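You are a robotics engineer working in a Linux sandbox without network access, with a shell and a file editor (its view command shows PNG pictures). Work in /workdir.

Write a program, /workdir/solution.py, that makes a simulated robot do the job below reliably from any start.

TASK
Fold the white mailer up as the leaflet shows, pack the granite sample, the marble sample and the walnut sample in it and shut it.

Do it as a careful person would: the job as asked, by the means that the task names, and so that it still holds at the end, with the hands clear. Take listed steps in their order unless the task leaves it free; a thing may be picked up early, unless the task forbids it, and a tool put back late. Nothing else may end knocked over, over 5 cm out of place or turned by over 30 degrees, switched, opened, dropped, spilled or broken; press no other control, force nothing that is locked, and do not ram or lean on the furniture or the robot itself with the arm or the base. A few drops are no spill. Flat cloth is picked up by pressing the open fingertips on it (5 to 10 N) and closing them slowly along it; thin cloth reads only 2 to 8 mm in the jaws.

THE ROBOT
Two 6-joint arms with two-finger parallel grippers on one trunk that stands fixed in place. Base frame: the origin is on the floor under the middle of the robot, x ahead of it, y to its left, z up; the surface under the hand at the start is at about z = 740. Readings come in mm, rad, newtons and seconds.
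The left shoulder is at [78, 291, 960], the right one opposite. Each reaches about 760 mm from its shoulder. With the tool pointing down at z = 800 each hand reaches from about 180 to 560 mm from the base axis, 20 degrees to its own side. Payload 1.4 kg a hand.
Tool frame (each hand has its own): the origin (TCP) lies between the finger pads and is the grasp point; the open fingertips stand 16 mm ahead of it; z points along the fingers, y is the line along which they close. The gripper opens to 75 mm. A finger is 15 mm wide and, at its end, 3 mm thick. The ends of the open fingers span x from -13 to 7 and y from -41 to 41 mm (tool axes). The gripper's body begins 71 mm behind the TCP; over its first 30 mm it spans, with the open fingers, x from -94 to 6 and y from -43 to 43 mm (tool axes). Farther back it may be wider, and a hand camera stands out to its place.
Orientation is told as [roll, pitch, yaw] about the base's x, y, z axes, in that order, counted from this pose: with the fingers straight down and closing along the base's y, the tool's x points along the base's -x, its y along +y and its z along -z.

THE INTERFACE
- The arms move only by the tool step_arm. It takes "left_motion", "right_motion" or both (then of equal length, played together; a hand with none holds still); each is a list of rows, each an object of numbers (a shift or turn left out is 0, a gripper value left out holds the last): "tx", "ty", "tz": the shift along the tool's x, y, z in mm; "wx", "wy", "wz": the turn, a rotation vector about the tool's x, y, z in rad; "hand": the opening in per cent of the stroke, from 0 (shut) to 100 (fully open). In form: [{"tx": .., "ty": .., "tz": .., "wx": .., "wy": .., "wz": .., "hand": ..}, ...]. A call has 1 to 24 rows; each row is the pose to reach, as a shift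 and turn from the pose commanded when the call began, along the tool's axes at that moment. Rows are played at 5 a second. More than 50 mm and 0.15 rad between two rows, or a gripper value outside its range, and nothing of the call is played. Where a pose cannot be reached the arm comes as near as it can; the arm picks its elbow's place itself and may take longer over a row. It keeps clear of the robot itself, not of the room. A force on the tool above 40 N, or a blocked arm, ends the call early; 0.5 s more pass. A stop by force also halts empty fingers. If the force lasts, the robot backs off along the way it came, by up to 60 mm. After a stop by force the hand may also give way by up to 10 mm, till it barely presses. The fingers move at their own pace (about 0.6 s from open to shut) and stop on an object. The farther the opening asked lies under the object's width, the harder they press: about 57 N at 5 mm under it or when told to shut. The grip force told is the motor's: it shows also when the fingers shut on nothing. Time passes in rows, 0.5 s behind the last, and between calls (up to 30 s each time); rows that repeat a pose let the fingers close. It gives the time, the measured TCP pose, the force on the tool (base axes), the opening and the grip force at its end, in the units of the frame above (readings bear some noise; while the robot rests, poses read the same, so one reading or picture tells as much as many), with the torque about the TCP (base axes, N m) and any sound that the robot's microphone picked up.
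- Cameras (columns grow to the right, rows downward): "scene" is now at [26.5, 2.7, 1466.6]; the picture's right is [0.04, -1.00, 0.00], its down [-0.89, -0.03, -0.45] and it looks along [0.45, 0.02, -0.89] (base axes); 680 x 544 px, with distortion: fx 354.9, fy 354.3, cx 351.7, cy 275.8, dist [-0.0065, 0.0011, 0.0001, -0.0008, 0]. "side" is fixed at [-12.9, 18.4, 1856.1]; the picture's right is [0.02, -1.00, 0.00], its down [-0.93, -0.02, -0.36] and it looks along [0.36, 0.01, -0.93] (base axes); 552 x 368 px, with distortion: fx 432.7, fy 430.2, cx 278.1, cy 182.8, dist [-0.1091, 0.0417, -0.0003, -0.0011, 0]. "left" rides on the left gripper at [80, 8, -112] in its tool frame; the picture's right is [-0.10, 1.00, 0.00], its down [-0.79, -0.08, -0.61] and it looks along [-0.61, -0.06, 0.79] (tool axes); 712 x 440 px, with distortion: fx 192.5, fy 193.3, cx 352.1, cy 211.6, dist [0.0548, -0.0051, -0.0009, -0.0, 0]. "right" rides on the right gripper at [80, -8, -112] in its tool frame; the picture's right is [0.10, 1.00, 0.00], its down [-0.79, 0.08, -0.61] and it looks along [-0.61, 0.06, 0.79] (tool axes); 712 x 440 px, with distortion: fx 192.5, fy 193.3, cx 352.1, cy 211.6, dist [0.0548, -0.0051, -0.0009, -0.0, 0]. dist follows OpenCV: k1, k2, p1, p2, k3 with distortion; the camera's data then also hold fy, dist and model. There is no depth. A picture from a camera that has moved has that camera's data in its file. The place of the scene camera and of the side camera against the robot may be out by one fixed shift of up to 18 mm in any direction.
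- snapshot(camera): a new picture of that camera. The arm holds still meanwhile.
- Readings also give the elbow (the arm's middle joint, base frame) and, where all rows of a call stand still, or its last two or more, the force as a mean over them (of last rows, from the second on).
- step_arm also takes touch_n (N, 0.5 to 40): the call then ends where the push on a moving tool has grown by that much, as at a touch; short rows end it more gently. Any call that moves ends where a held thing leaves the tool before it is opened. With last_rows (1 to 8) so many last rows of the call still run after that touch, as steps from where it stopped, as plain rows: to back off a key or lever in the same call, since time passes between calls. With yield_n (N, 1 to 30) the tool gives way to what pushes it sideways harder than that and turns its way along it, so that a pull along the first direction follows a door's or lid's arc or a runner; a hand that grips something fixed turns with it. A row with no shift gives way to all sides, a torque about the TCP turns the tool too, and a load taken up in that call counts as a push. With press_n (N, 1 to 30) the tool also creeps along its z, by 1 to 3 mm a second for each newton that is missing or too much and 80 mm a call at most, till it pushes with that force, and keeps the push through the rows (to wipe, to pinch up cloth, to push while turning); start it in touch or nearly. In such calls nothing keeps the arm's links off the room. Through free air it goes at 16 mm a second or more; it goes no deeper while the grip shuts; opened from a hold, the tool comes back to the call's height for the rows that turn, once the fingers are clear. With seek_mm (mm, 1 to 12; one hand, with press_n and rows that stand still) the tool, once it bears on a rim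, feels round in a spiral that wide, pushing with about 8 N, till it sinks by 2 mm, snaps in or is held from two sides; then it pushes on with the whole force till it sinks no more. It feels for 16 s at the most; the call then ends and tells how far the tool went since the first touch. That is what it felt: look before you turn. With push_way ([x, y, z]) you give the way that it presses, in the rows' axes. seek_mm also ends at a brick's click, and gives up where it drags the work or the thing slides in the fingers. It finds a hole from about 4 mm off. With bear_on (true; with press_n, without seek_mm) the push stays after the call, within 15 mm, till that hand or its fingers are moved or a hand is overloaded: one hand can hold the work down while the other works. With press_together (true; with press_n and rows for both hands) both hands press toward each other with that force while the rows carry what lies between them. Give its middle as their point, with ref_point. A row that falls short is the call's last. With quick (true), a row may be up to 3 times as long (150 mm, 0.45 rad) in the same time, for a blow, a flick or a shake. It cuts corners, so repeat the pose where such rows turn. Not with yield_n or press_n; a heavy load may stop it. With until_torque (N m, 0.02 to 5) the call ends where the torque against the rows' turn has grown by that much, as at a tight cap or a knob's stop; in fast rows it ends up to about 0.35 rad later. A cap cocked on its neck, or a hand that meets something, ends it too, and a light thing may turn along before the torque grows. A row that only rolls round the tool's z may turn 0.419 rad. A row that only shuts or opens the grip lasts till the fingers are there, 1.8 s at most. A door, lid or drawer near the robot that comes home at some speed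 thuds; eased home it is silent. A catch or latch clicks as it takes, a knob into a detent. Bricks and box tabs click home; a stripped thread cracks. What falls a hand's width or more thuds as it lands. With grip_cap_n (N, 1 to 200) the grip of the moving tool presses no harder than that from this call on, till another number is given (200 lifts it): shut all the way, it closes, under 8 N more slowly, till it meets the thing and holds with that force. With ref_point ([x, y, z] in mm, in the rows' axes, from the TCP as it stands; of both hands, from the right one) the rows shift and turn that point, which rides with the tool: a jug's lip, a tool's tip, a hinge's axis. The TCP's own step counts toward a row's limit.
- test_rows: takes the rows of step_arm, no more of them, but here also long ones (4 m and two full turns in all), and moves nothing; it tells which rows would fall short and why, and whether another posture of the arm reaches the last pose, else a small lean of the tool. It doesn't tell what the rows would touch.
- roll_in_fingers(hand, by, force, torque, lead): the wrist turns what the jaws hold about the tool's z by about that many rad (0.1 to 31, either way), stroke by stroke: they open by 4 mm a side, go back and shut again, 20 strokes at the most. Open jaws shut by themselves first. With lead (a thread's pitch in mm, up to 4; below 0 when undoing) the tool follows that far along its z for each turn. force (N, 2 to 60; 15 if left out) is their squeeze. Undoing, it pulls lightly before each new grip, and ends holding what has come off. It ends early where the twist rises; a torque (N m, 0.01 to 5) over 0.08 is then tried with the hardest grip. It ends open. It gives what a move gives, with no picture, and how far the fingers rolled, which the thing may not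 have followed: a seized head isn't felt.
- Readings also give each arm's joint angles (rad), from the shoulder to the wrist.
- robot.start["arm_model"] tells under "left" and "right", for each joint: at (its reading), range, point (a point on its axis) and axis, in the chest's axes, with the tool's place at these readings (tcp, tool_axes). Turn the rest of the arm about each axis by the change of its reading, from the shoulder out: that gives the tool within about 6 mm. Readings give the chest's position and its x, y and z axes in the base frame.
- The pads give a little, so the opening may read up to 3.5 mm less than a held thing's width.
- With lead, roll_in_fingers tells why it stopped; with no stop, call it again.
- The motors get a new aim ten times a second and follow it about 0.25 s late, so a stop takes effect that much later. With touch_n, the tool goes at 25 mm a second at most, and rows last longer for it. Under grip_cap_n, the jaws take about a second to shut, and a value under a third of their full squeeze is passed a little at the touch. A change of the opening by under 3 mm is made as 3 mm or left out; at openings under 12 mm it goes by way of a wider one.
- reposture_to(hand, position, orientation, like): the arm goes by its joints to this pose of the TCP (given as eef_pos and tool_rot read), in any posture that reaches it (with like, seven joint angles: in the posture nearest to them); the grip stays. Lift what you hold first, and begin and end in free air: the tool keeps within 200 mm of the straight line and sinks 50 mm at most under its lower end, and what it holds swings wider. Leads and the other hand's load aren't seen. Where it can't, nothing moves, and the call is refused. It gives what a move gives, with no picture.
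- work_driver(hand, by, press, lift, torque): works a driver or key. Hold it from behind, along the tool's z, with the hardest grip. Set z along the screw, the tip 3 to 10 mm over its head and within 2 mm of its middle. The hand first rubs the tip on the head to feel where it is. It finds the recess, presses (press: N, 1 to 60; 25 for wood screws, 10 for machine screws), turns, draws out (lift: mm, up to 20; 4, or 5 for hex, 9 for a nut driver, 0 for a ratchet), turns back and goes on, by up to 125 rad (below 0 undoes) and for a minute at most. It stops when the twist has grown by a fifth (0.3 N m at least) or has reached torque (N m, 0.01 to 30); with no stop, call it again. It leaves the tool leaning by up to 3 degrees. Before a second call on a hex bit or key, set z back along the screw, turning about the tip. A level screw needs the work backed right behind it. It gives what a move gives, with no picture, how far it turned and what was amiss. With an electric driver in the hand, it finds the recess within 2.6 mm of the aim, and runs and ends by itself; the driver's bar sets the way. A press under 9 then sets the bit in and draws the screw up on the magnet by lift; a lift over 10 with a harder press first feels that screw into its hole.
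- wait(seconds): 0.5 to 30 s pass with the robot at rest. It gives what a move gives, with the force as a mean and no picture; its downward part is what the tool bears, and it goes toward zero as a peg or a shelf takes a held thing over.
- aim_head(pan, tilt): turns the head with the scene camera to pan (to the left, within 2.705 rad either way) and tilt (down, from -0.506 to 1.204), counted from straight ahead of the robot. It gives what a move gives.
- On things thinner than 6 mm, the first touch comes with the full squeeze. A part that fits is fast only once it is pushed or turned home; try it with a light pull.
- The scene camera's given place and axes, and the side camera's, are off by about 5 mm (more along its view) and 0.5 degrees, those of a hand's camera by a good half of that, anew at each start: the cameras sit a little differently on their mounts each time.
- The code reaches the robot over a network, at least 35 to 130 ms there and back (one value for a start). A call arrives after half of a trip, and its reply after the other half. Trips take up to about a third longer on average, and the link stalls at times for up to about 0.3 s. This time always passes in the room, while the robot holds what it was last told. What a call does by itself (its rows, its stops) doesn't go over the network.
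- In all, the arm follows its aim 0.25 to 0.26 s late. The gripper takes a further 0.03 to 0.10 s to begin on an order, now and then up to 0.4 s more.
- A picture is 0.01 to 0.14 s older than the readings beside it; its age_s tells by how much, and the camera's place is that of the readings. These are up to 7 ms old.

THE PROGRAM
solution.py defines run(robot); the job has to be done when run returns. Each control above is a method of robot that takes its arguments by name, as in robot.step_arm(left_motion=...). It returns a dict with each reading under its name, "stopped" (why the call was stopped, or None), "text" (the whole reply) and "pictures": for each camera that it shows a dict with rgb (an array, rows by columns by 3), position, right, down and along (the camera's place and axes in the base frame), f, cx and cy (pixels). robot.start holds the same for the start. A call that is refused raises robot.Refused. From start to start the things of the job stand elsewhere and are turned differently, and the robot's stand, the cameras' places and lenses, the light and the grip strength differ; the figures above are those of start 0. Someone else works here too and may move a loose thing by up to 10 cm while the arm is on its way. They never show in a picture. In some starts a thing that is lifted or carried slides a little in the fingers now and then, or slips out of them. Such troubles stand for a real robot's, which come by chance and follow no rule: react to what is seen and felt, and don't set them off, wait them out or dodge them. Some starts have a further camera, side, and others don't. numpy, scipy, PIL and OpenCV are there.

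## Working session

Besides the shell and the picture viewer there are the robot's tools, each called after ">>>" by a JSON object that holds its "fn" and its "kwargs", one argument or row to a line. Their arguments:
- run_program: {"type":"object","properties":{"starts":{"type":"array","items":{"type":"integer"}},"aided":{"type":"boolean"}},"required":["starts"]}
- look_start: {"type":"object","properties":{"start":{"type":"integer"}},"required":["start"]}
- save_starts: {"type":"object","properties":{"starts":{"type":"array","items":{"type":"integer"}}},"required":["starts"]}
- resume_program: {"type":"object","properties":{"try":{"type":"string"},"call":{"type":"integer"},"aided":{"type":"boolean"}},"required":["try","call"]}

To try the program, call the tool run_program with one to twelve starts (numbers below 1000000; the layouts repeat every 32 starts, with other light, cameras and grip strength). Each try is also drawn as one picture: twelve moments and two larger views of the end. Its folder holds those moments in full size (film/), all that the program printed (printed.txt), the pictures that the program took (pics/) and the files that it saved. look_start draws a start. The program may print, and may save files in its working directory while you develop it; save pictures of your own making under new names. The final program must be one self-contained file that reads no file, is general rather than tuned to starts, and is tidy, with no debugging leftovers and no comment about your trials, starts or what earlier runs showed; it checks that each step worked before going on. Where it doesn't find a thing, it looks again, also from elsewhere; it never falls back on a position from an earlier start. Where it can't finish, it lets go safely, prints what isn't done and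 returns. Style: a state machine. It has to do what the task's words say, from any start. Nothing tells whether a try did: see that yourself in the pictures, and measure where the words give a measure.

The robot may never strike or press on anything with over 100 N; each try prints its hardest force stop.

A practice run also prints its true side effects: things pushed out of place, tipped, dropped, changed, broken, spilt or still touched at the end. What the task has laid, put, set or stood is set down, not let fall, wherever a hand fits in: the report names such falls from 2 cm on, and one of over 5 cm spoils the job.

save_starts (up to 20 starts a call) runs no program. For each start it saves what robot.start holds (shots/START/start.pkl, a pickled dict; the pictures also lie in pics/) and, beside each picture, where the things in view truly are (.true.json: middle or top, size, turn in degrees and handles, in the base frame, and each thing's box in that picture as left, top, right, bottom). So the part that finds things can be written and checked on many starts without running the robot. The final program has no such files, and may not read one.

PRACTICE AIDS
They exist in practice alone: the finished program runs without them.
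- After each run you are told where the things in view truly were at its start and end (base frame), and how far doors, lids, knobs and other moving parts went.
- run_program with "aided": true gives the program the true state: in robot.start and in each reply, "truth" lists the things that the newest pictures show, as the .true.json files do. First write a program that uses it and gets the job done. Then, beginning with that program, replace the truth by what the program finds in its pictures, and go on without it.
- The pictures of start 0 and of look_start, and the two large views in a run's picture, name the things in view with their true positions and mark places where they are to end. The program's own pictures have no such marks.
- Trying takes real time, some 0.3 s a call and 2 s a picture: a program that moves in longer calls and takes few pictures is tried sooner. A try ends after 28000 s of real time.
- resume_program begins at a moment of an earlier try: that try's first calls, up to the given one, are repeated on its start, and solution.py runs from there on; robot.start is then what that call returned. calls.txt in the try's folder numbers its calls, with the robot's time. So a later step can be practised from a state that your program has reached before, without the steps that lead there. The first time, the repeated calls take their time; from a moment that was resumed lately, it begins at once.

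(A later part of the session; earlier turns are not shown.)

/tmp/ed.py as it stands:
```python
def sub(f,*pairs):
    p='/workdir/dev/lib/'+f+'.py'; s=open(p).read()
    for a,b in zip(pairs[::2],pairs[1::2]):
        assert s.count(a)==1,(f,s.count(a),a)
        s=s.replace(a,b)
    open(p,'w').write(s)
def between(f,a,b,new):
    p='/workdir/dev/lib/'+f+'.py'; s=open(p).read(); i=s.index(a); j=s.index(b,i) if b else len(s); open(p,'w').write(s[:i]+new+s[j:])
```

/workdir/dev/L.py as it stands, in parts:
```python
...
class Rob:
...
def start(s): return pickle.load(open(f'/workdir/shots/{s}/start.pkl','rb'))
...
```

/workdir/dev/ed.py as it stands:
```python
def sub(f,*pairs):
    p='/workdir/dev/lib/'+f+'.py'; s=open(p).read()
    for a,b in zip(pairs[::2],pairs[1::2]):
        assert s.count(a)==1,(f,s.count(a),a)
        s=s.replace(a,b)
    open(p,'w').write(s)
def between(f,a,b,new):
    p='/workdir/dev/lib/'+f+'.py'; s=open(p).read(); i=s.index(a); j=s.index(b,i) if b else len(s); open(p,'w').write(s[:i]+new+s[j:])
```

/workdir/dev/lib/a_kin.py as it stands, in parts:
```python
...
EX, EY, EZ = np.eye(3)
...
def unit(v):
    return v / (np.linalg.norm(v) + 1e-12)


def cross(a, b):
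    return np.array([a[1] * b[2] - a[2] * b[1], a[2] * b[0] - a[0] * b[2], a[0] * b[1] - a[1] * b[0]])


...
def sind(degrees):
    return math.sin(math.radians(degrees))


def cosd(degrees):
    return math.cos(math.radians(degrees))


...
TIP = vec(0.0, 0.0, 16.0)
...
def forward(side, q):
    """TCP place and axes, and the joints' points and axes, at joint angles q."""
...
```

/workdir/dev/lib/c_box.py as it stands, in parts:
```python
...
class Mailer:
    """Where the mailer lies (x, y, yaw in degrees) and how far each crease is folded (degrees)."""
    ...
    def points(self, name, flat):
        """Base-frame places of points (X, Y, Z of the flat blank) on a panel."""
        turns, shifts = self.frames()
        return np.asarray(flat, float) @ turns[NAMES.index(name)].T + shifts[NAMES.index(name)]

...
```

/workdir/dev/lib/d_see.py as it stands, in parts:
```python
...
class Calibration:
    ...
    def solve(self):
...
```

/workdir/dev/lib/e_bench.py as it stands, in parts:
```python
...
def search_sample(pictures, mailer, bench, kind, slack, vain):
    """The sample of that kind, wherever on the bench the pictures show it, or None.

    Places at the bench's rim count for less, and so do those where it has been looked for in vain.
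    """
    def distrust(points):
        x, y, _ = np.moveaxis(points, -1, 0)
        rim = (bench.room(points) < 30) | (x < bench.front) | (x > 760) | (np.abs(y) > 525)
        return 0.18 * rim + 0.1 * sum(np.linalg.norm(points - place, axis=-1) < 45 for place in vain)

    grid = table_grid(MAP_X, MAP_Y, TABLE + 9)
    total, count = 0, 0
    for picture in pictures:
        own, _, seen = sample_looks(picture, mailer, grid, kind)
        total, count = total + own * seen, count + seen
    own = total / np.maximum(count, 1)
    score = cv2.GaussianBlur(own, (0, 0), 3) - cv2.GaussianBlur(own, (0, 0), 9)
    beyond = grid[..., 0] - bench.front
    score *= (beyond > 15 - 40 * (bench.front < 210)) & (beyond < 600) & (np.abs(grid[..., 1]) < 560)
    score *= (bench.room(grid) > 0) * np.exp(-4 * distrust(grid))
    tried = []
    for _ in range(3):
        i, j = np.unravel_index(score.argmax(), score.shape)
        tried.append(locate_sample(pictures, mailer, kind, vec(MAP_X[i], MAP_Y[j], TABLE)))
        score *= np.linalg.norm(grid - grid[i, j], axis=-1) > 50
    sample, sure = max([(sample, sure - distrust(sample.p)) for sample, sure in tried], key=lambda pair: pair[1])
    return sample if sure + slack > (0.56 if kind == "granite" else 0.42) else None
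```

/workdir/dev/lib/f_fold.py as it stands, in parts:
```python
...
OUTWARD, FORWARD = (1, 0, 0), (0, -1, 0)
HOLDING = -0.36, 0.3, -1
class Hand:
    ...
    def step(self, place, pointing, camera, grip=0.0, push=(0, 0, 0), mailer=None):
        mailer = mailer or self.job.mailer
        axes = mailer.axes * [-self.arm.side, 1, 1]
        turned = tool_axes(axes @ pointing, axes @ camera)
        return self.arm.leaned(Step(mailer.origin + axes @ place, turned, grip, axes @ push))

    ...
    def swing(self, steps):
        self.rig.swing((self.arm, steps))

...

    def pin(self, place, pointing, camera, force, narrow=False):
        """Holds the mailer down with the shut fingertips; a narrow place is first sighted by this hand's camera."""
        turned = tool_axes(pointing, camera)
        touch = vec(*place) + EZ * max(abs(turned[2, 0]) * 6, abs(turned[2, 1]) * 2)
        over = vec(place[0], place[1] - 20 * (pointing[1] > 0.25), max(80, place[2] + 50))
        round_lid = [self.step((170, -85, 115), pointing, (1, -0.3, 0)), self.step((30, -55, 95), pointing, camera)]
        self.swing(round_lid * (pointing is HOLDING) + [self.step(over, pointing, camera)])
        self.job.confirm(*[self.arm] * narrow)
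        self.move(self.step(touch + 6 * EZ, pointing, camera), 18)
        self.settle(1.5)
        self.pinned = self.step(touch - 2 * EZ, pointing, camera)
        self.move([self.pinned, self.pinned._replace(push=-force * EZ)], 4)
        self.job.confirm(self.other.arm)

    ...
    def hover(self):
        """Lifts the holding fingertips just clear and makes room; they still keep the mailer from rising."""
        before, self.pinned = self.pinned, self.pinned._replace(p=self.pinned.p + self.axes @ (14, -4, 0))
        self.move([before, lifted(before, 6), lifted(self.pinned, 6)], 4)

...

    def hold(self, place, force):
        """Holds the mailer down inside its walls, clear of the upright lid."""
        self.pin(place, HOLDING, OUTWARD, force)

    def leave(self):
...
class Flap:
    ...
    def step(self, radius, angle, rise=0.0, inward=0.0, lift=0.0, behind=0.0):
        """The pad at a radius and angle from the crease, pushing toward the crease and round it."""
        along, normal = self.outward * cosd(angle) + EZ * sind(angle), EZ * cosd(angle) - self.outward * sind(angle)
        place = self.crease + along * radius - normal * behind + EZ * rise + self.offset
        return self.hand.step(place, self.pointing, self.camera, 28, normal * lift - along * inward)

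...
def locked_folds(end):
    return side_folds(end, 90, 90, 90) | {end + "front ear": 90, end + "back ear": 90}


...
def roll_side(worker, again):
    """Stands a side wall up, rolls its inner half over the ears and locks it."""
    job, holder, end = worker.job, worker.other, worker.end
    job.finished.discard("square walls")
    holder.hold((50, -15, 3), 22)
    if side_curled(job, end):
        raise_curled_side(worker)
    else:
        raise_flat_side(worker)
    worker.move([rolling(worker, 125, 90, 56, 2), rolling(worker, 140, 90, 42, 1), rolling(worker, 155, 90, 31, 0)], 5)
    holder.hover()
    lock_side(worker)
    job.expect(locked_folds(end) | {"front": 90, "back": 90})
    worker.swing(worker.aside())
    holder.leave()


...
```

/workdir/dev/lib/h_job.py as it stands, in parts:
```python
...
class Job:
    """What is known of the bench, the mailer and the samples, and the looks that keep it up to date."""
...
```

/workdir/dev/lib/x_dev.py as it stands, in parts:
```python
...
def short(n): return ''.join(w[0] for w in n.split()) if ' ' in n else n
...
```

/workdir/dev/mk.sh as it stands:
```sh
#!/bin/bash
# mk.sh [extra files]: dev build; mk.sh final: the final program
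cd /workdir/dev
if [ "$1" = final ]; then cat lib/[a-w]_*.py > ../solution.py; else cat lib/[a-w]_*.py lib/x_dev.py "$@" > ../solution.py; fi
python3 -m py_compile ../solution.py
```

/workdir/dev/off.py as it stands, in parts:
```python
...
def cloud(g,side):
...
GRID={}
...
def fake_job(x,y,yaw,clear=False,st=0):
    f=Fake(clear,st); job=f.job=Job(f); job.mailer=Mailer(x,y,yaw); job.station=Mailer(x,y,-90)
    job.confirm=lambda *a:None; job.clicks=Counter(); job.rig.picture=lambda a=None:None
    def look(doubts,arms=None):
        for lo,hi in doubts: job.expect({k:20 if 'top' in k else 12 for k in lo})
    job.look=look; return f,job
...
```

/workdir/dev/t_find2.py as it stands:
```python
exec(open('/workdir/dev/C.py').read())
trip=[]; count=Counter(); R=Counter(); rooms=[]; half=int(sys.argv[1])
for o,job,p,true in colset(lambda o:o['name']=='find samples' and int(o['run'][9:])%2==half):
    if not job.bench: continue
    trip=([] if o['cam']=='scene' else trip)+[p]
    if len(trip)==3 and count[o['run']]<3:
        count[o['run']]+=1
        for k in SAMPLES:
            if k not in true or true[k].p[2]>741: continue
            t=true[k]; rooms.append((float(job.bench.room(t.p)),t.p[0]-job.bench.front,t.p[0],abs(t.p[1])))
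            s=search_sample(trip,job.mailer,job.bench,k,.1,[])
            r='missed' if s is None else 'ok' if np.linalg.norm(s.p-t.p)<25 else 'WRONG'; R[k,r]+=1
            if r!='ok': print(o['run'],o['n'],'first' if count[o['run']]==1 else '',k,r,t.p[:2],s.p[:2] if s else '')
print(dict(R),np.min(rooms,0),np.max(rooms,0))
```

```bash
cd /workdir; cut -c1-200 runs/097_start25/log.txt
```

```text
[6]    ! test_rows ['left hand would fall short: row 14, 15, 16, 17, 18, 19, 20, 21, 22, 23, 24 (row 14: the arm would meet the other arm; short by 3.0 mm and 0.0 rad; no clear posture reaches the las
[8]    ! test_rows ['left hand would fall short: row 22, 23, 24 (row 22: the arm would meet the other arm; short by 5.0 mm and 0.0 rad; no clear posture reaches the last pose from here; it does with t
[10]    ! test_rows ['every row is in reach']
[12]    ! test_rows ['every row is in reach']
[14]    ! test_rows ['left hand would fall short: row 19, 20, 21, 22, 23, 24 (row 19: the arm would meet the other arm; short by 3.0 mm and 0.0 rad; no clear posture reaches the last pose from here; i
[16]    ! test_rows ['left hand would fall short: row 14, 15, 16, 17, 18, 19, 20, 21, 22, 23, 24 (row 14: the arm would meet the other arm; short by 6.0 mm and 0.0 rad; no clear posture reaches the la
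[18]    ! test_rows ['every row is in reach']
[20]    ! test_rows ['every row is in reach']
[22]    ! test_rows ['every row is in reach']
[24]    ! test_rows ['left hand would fall short: row 10, 11, 12, 13, 14, 15, 16, 17, 18, 19, 20, 21, 22, 23, 24 (row 10: the arm would meet the other arm; short by 4.0 mm and 0.0 rad; no clear postur
[26]    ! test_rows ['left hand would fall short: row 18, 19, 20, 21, 22, 23, 24 (row 18: the arm would meet the other arm; short by 3.0 mm and 0.0 rad; no clear posture reaches the last pose from her
[26] -10 left  A=24 B=48 C=>57 D=>57 E=39 F=24 G=>57 H=>57 I=>57 J=12 K=36 left hand would fall short: row 18, 19, 20, 21, 22, 23, 24 (row 18: the arm would meet the other arm; short by 3.0 mm and 0.0
[30]    ! test_rows ['right hand would fall short: row 17, 18, 19, 20, 21, 22, 23, 24 (row 17: the arm would meet the other arm; short by 6.0 mm and 0.0 rad; no clear posture reaches the last pose fro
[32]    ! test_rows ['right hand would fall short: row 23, 24 (row 23: the arm would meet the other arm; short by 4.0 mm and 0.0 rad; no clear posture reaches the last pose from here; it does with the
[34]    ! test_rows ['every row is in reach']
[36]    ! test_rows ['right hand would fall short: row 24 (row 24: the arm would meet the other arm; short by 6.0 mm and 0.0 rad; no clear posture reaches the last pose from here; it does with the too
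[38]    ! test_rows ['right hand would fall short: row 20, 21, 22, 23, 24 (row 20: the arm would meet the other arm; short by 4.0 mm and 0.0 rad; no clear posture reaches the last pose from here; it d
[40]    ! test_rows ['right hand would fall short: row 14, 15, 16, 17, 18, 19, 20, 21, 22, 23, 24 (row 14: the arm would meet the other arm; short by 5.0 mm and 0.0 rad; no clear posture reaches the l
[42]    ! test_rows ['every row is in reach']
[44]    ! test_rows ['every row is in reach']
[46]    ! test_rows ['every row is in reach']
[48]    ! test_rows ['right hand would fall short: row 11, 12, 13, 14, 15, 16, 17, 18, 19, 20, 21, 22, 23, 24 (row 11: the arm would meet the other arm; short by 3.0 mm and 0.0 rad; no clear posture r
[50]    ! test_rows ['right hand would fall short: row 19, 20, 21, 22, 23, 24 (row 19: the arm would meet the other arm; short by 3.0 mm and 0.0 rad; no clear posture reaches the last pose from here; 
[50] -10 right  A=33 B=51 C=>57 D=54 E=42 F=24 G=>57 H=>57 I=>57 J=15 K=39 right hand would fall short: row 19, 20, 21, 22, 23, 24 (row 19: the arm would meet the other arm; short by 3.0 mm and 0.0 ra
[54]    ! test_rows ['left hand would fall short: row 12, 13, 14, 15, 16, 17, 18, 19, 20, 21, 22, 23, 24 (row 12: the arm would meet the other arm; short by 4.0 mm and 0.0 rad; no clear posture reache
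[56]    ! test_rows ['left hand would fall short: row 22, 23, 24 (row 22: the arm would meet the other arm; short by 4.0 mm and 0.0 rad; no clear posture reaches the last pose from here; it does with 
[58]    ! test_rows ['every row is in reach']
[60]    ! test_rows ['every row is in reach']
[62]    ! test_rows ['left hand would fall short: row 18, 19, 20, 21, 22, 23, 24 (row 18: the arm would meet the other arm; short by 6.0 mm and 0.0 rad; no clear posture reaches the last pose from her
[64]    ! test_rows ['left hand would fall short: row 17, 18, 19, 20, 21, 22, 23, 24 (row 17: the arm would meet the other arm; short by 4.0 mm and 0.0 rad; no clear posture reaches the last pose from
[66]    ! test_rows ['every row is in reach']
[68]    ! test_rows ['every row is in reach']
[70]    ! test_rows ['every row is in reach']
[72]    ! test_rows ['left hand would fall short: row 8, 9, 10, 11, 12, 13, 14, 15, 16, 17, 18, 19, 20, 21, 22, 23, 24 (row 8: the arm would meet the other arm; short by 5.0 mm and 0.0 rad; no clear p
[74]    ! test_rows ['left hand would fall short: row 19, 20, 21, 22, 23, 24 (row 19: the arm would meet the other arm; short by 3.0 mm and 0.0 rad; no clear posture reaches the last pose from here; i
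[74] -55 left  A=18 B=48 C=>57 D=>57 E=36 F=33 G=>57 H=>57 I=>57 J=6 K=39 left hand would fall short: row 19, 20, 21, 22, 23, 24 (row 19: the arm would meet the other arm; short by 3.0 mm and 0.0 rad;
[78]    ! test_rows ['right hand would fall short: row 18, 19, 20, 21, 22, 23, 24 (row 18: the arm would meet the other arm; short by 3.0 mm and 0.0 rad; no clear posture reaches the last pose from he
[80]    ! test_rows ['every row is in reach']
[82]    ! test_rows ['every row is in reach']
[84]    ! test_rows ['right hand would fall short: row 23, 24 (row 23: the arm would meet the other arm; short by 3.0 mm and 0.0 rad; no clear posture reaches the last pose from here; it does with the
[86]    ! test_rows ['right hand would fall short: row 22, 23, 24 (row 22: the arm would meet the other arm; short by 3.0 mm and 0.0 rad; no clear posture reaches the last pose from here; it does with
[88]    ! test_rows ['right hand would fall short: row 17, 18, 19, 20, 21, 22, 23, 24 (row 17: the arm would meet the other arm; short by 6.0 mm and 0.0 rad; no clear posture reaches the last pose fro
[90]    ! test_rows ['every row is in reach']
[92]    ! test_rows ['every row is in reach']
[94]    ! test_rows ['every row is in reach']
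[96]    ! test_rows ['right hand would fall short: row 14, 15, 16, 17, 18, 19, 20, 21, 22, 23, 24 (row 14: the arm would meet the other arm; short by 5.0 mm and 0.0 rad; no clear posture reaches the l
[98]    ! test_rows ['right hand would fall short: row 22, 23, 24 (row 22: the arm would meet the other arm; short by 5.0 mm and 0.0 rad; no clear posture reaches the last pose from here; it does with
[98] -55 right  A=36 B=>57 C=>57 D=51 E=48 F=33 G=>57 H=>57 I=>57 J=24 K=48 right hand would fall short: row 22, 23, 24 (row 22: the arm would meet the other arm; short by 5.0 mm and 0.0 rad; no clear
[98] FINISHED t=114 real=60
```

```bash
cd /workdir/dev; cat > /tmp/e1.py <<'EOF'
exec(open('/workdir/dev/ed.py').read())
sub('f_fold','''    def pin(self, place, pointing, camera, force, narrow=False):''','''    def pin(self, place, pointing, camera, force, narrow=False, way=()):''',
'''        round_lid = [self.step((170, -85, 115), pointing, (1, -0.3, 0)), self.step((30, -55, 95), pointing, camera)]
        self.swing(round_lid * (pointing is HOLDING) + [self.step(over, pointing, camera)])
''','''        self.swing([*way, self.step(over, pointing, camera)])
''',
'''self.axes @ (14, -4, 0))''','''self.axes @ (5, -4, 0))''',
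'''    def hold(self, place, force):
        """Holds the mailer down inside its walls, clear of the upright lid."""
        self.pin(place, HOLDING, OUTWARD, force)
''','''    def hold(self, place, force, pointing=HOLDING):
        """Holds the mailer down inside its walls, clear of the upright lid."""
        round_lid = [self.step((170, -85, 115), HOLDING, (1, -0.3, 0)), self.step((30, -55, 95), pointing, OUTWARD)]
        self.pin(place, pointing, OUTWARD, force, way=round_lid)
''',
'''    holder.hold((50, -15, 3), 22)
''','''    holder.hold((50, -15, 3), 22, (-0.55, 0.3, -1))  # the lean keeps the two wrists apart
''')
sub('e_bench','(np.abs(grid[..., 1]) < 560)','(np.abs(grid[..., 1]) < 680)')
EOF
python3 /tmp/e1.py; cat C.py; ls -la /tmp/colset.pkl; python3 off.py 382 -10 -90 clear | cut -c1-300
```

```text
exec(open('/workdir/dev/V.py').read())
def colset(filt=lambda o:True):
    for o in pickle.load(open('/tmp/colset.pkl','rb')):
        if not filt(o): continue
        e=o['e']; s=rich(e['state']); job=Job(Rob(s['reply'])); restore(job,s)
        if o['bench']: job.bench=Bench.__new__(Bench); job.bench.front=o['bench'][0]; job.bench.distances=o['bench'][1].astype(np.float32)
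        d=dict(e['pic']); d['rgb']=cv2.imdecode(d['png'],1)[:,:,::-1]
        p=Picture(d,job.rig,getattr(job.rig,e['cam'],None)); T=e['truth']; off=job.mailer.pose[:2]-T['white mailer']['centre'][:2]
        true={k:Sample(vec(*(T[k+' sample']['centre'][:2]+off),T[k+' sample']['centre'][2]-9),(T[k+' sample']['yaw']+90)%180) for k in SAMPLES if k+' sample' in T}
        yield o,job,p,true
-rw-r--r-- 1 agent agent 562617475 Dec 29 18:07 /tmp/colset.pkl
lift lid : r table=10 l.body~front=5
back wall : r.body~rw=3
left ears : r.body~front=4 l.body~lw=1 l.body~lfe=1
right ears : r.body~rw=2 r.body~rfe=5 l.body~front=2
left side : r.body~rfe=1 r.body~front=2
flatten wing : l.body~front=2
right side : l.body~lt=1 l.body~li=3 l.body~lo=1 l.body~lfe=2 l.body~front=2
tuck flap : r.body~rw=3
shut lid : r.body~tuck=2
rows 2711 calls 282
-180 1 100 | -150 -5 100 | -120 -173 173 | -90 -182 182 | -60 -339 339 | -30 -343 343 | 0 -347 347 | 30 -237 160 | 60 -165 165 | 90 -161 275 | 120 -154 154 | 150 -88 182 | 180 -58 274 | 210 105 262 | 240 172 249 | 270 211 230 | 
```

```bash
cd /workdir/dev; (timeout 560 python3 t_find2.py 0 > /tmp/f0.txt 2>&1 &) ; timeout 560 python3 t_find2.py 1 > /tmp/f1.txt 2>&1; sleep 15; cat /tmp/f0.txt /tmp/f1.txt
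```

```text
093_start109 43  granite missed [431.7 466.1] 
093_start101 43  granite missed [516.2 310.1] 
091_start83 44  marble missed [435.  487.8] 
091_start79 43  marble missed [511.3 410.3] 
091_start79 43  walnut missed [ 619.3 -474.7] 
086_start71 43  granite missed [479.9 375.7] 
085_start77 43  granite missed [432.  466.9] 
085_start51 44  marble missed [438.4 486.7] 
077_start45 43  granite missed [429.9 466.6] 
076_start47 44  marble missed [511.2 412.6] 
076_start47 44  walnut missed [ 619.2 -472.4] 
064_start13 37  granite missed [431.4 464.6] 
055_start15 37  marble missed [506.7 413.7] 
055_start15 37  walnut missed [ 614.7 -471.3] 
055_start15 770  marble missed [555.6 415.8] 
055_start15 770  walnut missed [ 612.6 -473.2] 
{('granite', 'ok'): 64, ('marble', 'ok'): 67, ('walnut', 'ok'): 70, ('granite', 'missed'): 6, ('marble', 'missed'): 6, ('walnut', 'missed'): 4} [ 85.    9.5 207.  149.4] [250.  418.6 720.  487.8]
```

```bash
cd /workdir/dev; cat /tmp/f0.txt | tail -12; cat > /tmp/ko.py <<'EOF'
exec(open('/workdir/dev/L.py').read())
import re
C=dict(A=(64,-19,HOLDING,OUTWARD),B=(60,-19,(-.55,.3,-1),OUTWARD),C=(60,-19,(-.55,.3,-1),(1,.4,0)),D=(60,-19,(-.55,.3,-1),(1,-.4,0)),
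           E=(64,-19,HOLDING,(1,.4,0)),F=(64,-19,HOLDING,(1,-.4,0)),G=(56,-19,(-.7,.3,-1),OUTWARD),H=(60,-30,(-.55,.45,-1),OUTWARD),I=(60,0,(-.55,.15,-1),OUTWARD),
           J=(50,-15,HOLDING,OUTWARD),K=(50,-15,(-.55,.3,-1),OUTWARD))
job=Job(Rob(start(0)))
def segs(h,step):
    q=h.arm.solve(step); p,R,pts,ax=forward(h.arm.side,q); t=np.linspace(0,1,30)[:,None]
    j6=p+R@[-44,0,-166.3]
    return [a+(b-a)*t for a,b in((pts[2],pts[3]),(pts[3],pts[4]),(pts[4],j6),(j6,p+R@[-44,0,-100]))]
for l in open('/workdir/runs/097_start25/log.txt'):
    m=re.match(r'\[\d+\] (-\d+) (left|right) +(.*)',l)
    if not m: continue
    job.mailer=Mailer(382,int(m[1]),-90); w=getattr(job,m[2]); h=w.other
    for k,v in re.findall(r'([A-K])=(\d+)',m[3]):
        X,Y,pt,cam=C[k]; a=segs(w,w.step((92-int(v)-1.5,-12,55),(0,.5,-1),FORWARD,36)); b=segs(h,h.step((X,Y,52),pt,cam))
        print(m[1],m[2],k,v,np.array([[cdist(x,y).min() for y in b] for x in a]).round().astype(int).tolist())
EOF
python3 /tmp/ko.py
```

```text
093_start98 44  marble missed [569.3 421.1] 
093_start98 478  marble missed [567.1 420.4] 
091_start84 43  walnut missed [ 677.6 -454.5] 
091_start82 43  granite missed [456.9 396.8] 
086_start66 44  marble missed [572.7 420.9] 
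078_start34 44  marble missed [571.4 423.3] 
077_start52 43  walnut missed [ 680.6 -454.6] 
077_start50 43  granite missed [457.6 393.6] 
064_start2 38  marble missed [571.8 423.2] 
055_start20 37  walnut missed [ 677.8 -455.3] 
055_start20 598  walnut missed [ 677.2 -453. ] 
{('granite', 'ok'): 75, ('marble', 'ok'): 75, ('walnut', 'ok'): 78, ('marble', 'missed'): 5, ('walnut', 'missed'): 4, ('granite', 'missed'): 2} [ 90.   -2.3 200.2 143.1] [250.  390.8 680.6 509.4]
-10 left A 24 [[187, 181, 182, 182], [181, 150, 150, 142], [184, 150, 150, 142], [184, 150, 150, 130]]
-10 left B 48 [[191, 183, 185, 185], [183, 150, 150, 136], [184, 150, 150, 136], [184, 150, 150, 122]]
-10 left E 39 [[179, 173, 175, 175], [173, 141, 141, 134], [175, 141, 141, 134], [175, 141, 141, 124]]
-10 left F 24 [[188, 182, 185, 185], [182, 152, 152, 144], [184, 152, 152, 144], [184, 152, 152, 131]]
-10 left J 12 [[185, 179, 180, 180], [179, 147, 147, 140], [181, 147, 147, 140], [181, 147, 147, 128]]
-10 left K 36 [[192, 185, 187, 186], [185, 152, 152, 138], [186, 152, 152, 138], [186, 151, 151, 123]]
-10 right A 33 [[179, 172, 174, 174], [174, 141, 141, 134], [176, 141, 141, 134], [176, 141, 141, 122]]
-10 right B 51 [[189, 181, 182, 182], [182, 147, 147, 133], [183, 147, 147, 133], [183, 147, 147, 119]]
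-10 right D 54 [[186, 180, 182, 182], [178, 146, 146, 133], [179, 146, 146, 133], [179, 146, 146, 116]]
-10 right E 42 [[177, 170, 172, 172], [171, 138, 138, 132], [173, 138, 138, 132], [173, 138, 138, 121]]
-10 right F 24 [[189, 183, 184, 184], [183, 152, 152, 144], [185, 152, 152, 144], [185, 152, 152, 131]]
-10 right J 15 [[183, 176, 177, 177], [177, 144, 144, 137], [179, 144, 144, 137], [179, 144, 144, 125]]
-10 right K 39 [[191, 183, 184, 184], [183, 149, 149, 135], [184, 149, 149, 135], [184, 149, 149, 120]]
-55 left A 18 [[191, 186, 188, 188], [185, 156, 156, 148], [187, 156, 156, 148], [187, 156, 156, 136]]
-55 left B 48 [[186, 182, 185, 185], [179, 150, 150, 136], [180, 150, 150, 136], [180, 150, 150, 122]]
-55 left E 36 [[180, 175, 178, 178], [174, 144, 144, 137], [176, 144, 144, 137], [176, 144, 144, 126]]
-55 left F 33 [[176, 172, 177, 177], [170, 143, 143, 136], [173, 143, 143, 136], [173, 143, 143, 122]]
-55 left J 6 [[189, 184, 186, 186], [183, 153, 153, 146], [185, 153, 153, 146], [185, 153, 153, 133]]
-55 left K 39 [[185, 181, 184, 184], [178, 149, 149, 135], [179, 149, 149, 135], [179, 149, 149, 120]]
-55 right A 36 [[177, 169, 170, 170], [172, 138, 138, 131], [175, 138, 138, 131], [175, 138, 138, 119]]
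-55 right D 51 [[192, 183, 184, 184], [184, 149, 149, 136], [185, 149, 149, 136], [185, 149, 149, 119]]
-55 right E 48 [[171, 164, 165, 165], [166, 132, 132, 126], [169, 132, 132, 126], [169, 132, 132, 115]]
-55 right F 33 [[181, 174, 175, 175], [176, 143, 143, 136], [178, 143, 143, 136], [178, 143, 143, 122]]
-55 right J 24 [[174, 167, 168, 168], [169, 135, 135, 129], [173, 135, 135, 129], [173, 135, 135, 116]]
-55 right K 48 [[184, 174, 175, 175], [177, 140, 140, 127], [178, 140, 140, 127], [178, 140, 140, 111]]
```

```bash
cd /workdir/dev; cat >> /tmp/ko.py <<'EOF'
D=[]
for l in open('/workdir/runs/097_start25/log.txt'):
    m=re.match(r'\[\d+\] (-\d+) (left|right) +(.*)',l)
    if not m: continue
    job.mailer=Mailer(382,int(m[1]),-90); w=getattr(job,m[2]); h=w.other
    for k,v in re.findall(r'([A-K])=(\d+)',m[3]):
        X,Y,pt,cam=C[k]; D.append([forward(x.arm.side,x.arm.solve(s))[:2] for x,s in((w,w.step((92-int(v)-1.5,-12,55),(0,.5,-1),FORWARD,36)),(h,h.step((X,Y,52),pt,cam)))])
R=[]
for x,y,z,x2,y2,z2 in product(range(-95,1,15),(0,20,43),range(-170,-40,20),range(-95,1,15),(0,20,43),range(-170,-40,20)):
    d=[min(np.linalg.norm(a[0]+a[1]@(x,s*y,z)-b[0]-b[1]@(x2,t*y2,z2)) for s in(-1,1) for t in (-1,1)) for a,b in D]; R.append((np.std(d),np.mean(d),x,y,z,x2,y2,z2))
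for r in sorted(R)[:8]: print(np.round(r,1))
EOF
python3 /tmp/ko.py | tail -8
```

```text
[   2.5  147.8  -35.    43.   -50.   -80.    20.  -170. ]
[   2.5  150.7  -20.    43.   -50.   -80.     0.  -170. ]
[   2.6  128.2  -35.    43.   -50.   -80.    20.  -150. ]
[   2.6  109.3  -20.    43.   -50.   -95.    20.  -130. ]
[   2.6   89.6  -20.    43.   -50.   -95.    20.  -110. ]
[   2.6  147.3  -35.    43.   -50.   -95.    20.  -170. ]
[   2.6  131.2  -20.    43.   -50.   -80.     0.  -150. ]
[   2.6  129.1  -20.    43.   -50.   -95.    20.  -150. ]
```

```bash
cd /workdir/dev; cat > /tmp/ko2.py <<'EOF'
import sys; sys.argv=['x']
exec(open('/workdir/dev/off.py').read())
f,job=fake_job(382,-10,-90,True)
def gap(w,h,sw,sh):
    a,b=[forward(x.arm.side,x.arm.solve(s))[:2] for x,s in((w,sw),(h,sh))]
    return min(np.linalg.norm(a[0]+a[1]@(-20,s*43,-50)-b[0]-b[1]@(-95,t*20,-110)) for s in(-1,1) for t in(-1,1))-89.6
base={'front':90,'back':90,'left front ear':92,'left back ear':92,'right front ear':92,'right back ear':92}
def clear(h,step,folds):
    box=Mailer(*job.mailer.pose,base|folds); side=h.arm.side; q=h.arm.solve(step); p,R,pts,_=forward(side,q); P,tag=cloud(0,side); P=(P+TIP)@R.T+p
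    for i,j,r in((2,3,38),(3,4,42)):
        ax=unit(pts[j]-pts[i]); u=unit(cross(ax,EZ+.01)); v=cross(ax,u)
        Q=[pts[i]+(pts[j]-pts[i])*t+r*(u*cosd(b)+v*sind(b)) for t in np.linspace(0,1.1,14 if i==2 else 5) for b in range(0,360,40)]
        P=np.vstack([P,Q]); tag=np.concatenate([tag,['arm']*len(Q)])
    out=[]
    for pn,g in GRID.items():
        if pn=='floor': continue
        d=cKDTree(box.points(pn,g)).query(P)[0]
        if d.min()<9: out.append(f'{tag[d.argmin()]}~{short(pn)}={d.min():.0f}')
    return ' '.join(out)
for X,Y,lx,ly,cy in[(50,-15,.36,.3,0),(64,-19,.36,.3,0),(50,-15,.55,.3,0),(50,-10,.55,.2,0),(50,-5,.55,.2,0),(45,-5,.55,.2,0),(45,-5,.6,.15,0),(50,-10,.5,.2,0),(55,-10,.5,.2,0),(50,-10,.5,.2,.2),(50,-15,.5,.2,.3),(50,-15,.5,.15,0),(50,-15,.5,.1,0),(50,-20,.5,.1,.3),(60,-19,.4,.3,.4),(60,-19,.4,.2,.4)]:
    print(X,Y,lx,ly,cy,end=': ')
    for w,folds in((job.left,{'right wing':28}),(job.right,locked_folds('left ')|{'right wing':-5})):
        h=w.other; sh=h.step((X,Y,3),(-lx,ly,-1),(1,cy,0))
        print(f'{gap(w,h,w.step((92,-12,10),(0,.5,-1),FORWARD,36),sh):.0f}',clear(h,sh,folds),end=' | ')
    print()
EOF
python3 /tmp/ko2.py
```

```text
50 -15 0.36 0.3 0: 2 finger~front=7 | 2 finger~front=7 | 
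64 -19 0.36 0.3 0: 11 finger~front=4 | 11 finger~front=4 | 
50 -15 0.55 0.3 0: 20 body~front=6 | 20 body~front=6 body~lt=8 body~li=8 | 
50 -10 0.55 0.2 0: 22 body~front=8 | 22 body~front=8 body~lt=7 | 
50 -5 0.55 0.2 0: 21 body~front=6 | 21 body~front=6 body~lt=6 body~li=6 | 
45 -5 0.55 0.2 0: 17 body~front=6 | 17 body~front=6 | 
45 -5 0.6 0.15 0: 22 body~front=8 | 22 body~front=8 body~lt=8 body~li=8 | 
50 -10 0.5 0.2 0: 17  | 17  | 
55 -10 0.5 0.2 0: 20  | 20 body~lt=7 | 
50 -10 0.5 0.2 0.2: 15 body~front=4 body~rfe=5 | 15 body~front=4 body~lfe=5 body~lo=7 body~lt=5 body~li=5 | 
50 -15 0.5 0.2 0.3: 17 finger~front=4 body~rfe=6 | 17 finger~front=4 body~lfe=6 body~lo=5 body~lt=4 body~li=6 | 
50 -15 0.5 0.15 0: 18  | 18  | 
50 -15 0.5 0.1 0: 18  | 18  | 
50 -20 0.5 0.1 0.3: 17 body~front=5 body~rfe=7 | 17 body~front=5 body~lfe=7 body~lo=5 body~lt=6 body~li=9 | 
60 -19 0.4 0.3 0.4: 18 finger~front=1 body~rfe=6 | 18 finger~front=2 body~lfe=6 body~lo=4 body~lt=5 finger~li=6 | 
60 -19 0.4 0.2 0.4: 16 finger~front=2 finger~rfe=8 | 16 finger~front=2 finger~lfe=8 body~lo=8 body~lt=7 finger~li=5 | 
```

```bash
cd /workdir/dev; sed -i 's/if d.min()<9: out/if d.min()<(9 if short(pn) not in ("lid","tuck","lw","rw") else 60): out/; s/^for X,Y,lx,ly,cy in.*/for X,Y,lx,ly,cy in[(50,-15,.36,.3,0),(50,-15,.52,.15,0),(56,-15,.52,.15,0),(50,-15,.52,.2,0),(56,-15,.52,.2,0),(50,-15,.55,.15,0),(55,-15,.55,.15,0)]:/' /tmp/ko2.py; python3 /tmp/ko2.py
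```

```text
50 -15 0.36 0.3 0: 2 finger~front=7 body~lid=58 body~rw=58 | 2 finger~front=7 body~lid=58 | 
50 -15 0.52 0.15 0: 20 body~lid=45 body~rw=38 | 20 body~lid=45 body~lw=45 | 
56 -15 0.52 0.15 0: 24 body~lid=45 body~rw=35 | 24 body~lid=45 body~lw=45 body~lt=8 | 
50 -15 0.52 0.2 0: 19 body~lid=49 body~rw=43 | 19 body~lid=49 body~lw=49 | 
56 -15 0.52 0.2 0: 23 body~front=8 body~lid=49 body~rw=40 | 23 body~front=8 body~lid=49 body~lw=49 body~lt=6 body~li=6 | 
50 -15 0.55 0.15 0: 22 body~lid=45 body~rw=36 | 22 body~lid=45 body~lw=45 body~lt=9 | 
55 -15 0.55 0.15 0: 26 body~front=9 body~lid=45 body~rw=34 | 26 body~front=9 body~lid=45 body~lw=45 body~lt=7 body~li=9 | 
```

```bash
cd /workdir/dev; cat > /tmp/e1.py <<'EOF'
exec(open('/workdir/dev/ed.py').read())
sub('f_fold','self.axes @ (5, -4, 0))','self.axes @ (6, 0, 0))','22, (-0.55, 0.3, -1))','22, (-0.52, 0.15, -1))')
EOF
python3 /tmp/e1.py; NF=9 python3 off.py 382 -10 -90 clear | grep side | cut -c1-300;  NF=9 python3 off.py 375 -60 -94 clear | grep side | cut -c1-300; NF=9 python3 off.py 400 -10 -86 clear | grep side | cut -c1-300
cat > /tmp/m.py <<'EOF'
MARGIN=True
EOF
./mk.sh /tmp/m.py
```

```text
left side : r.body~front=4 r.body~rfe=4
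right side : l.body~lo=2 l.body~lt=3 l.body~front=4 l.body~lfe=5 l.body~li=5
left side : r.body~front=3 r.body~rfe=4
right side : l.body~lt=1 l.body~li=3 l.body~lo=1 l.body~front=4 l.body~lfe=4
left side : r.body~front=3 r.body~rfe=2
right side : l.body~lt=2 l.body~li=4 l.body~lo=2 l.body~front=4 l.body~lfe=4
```

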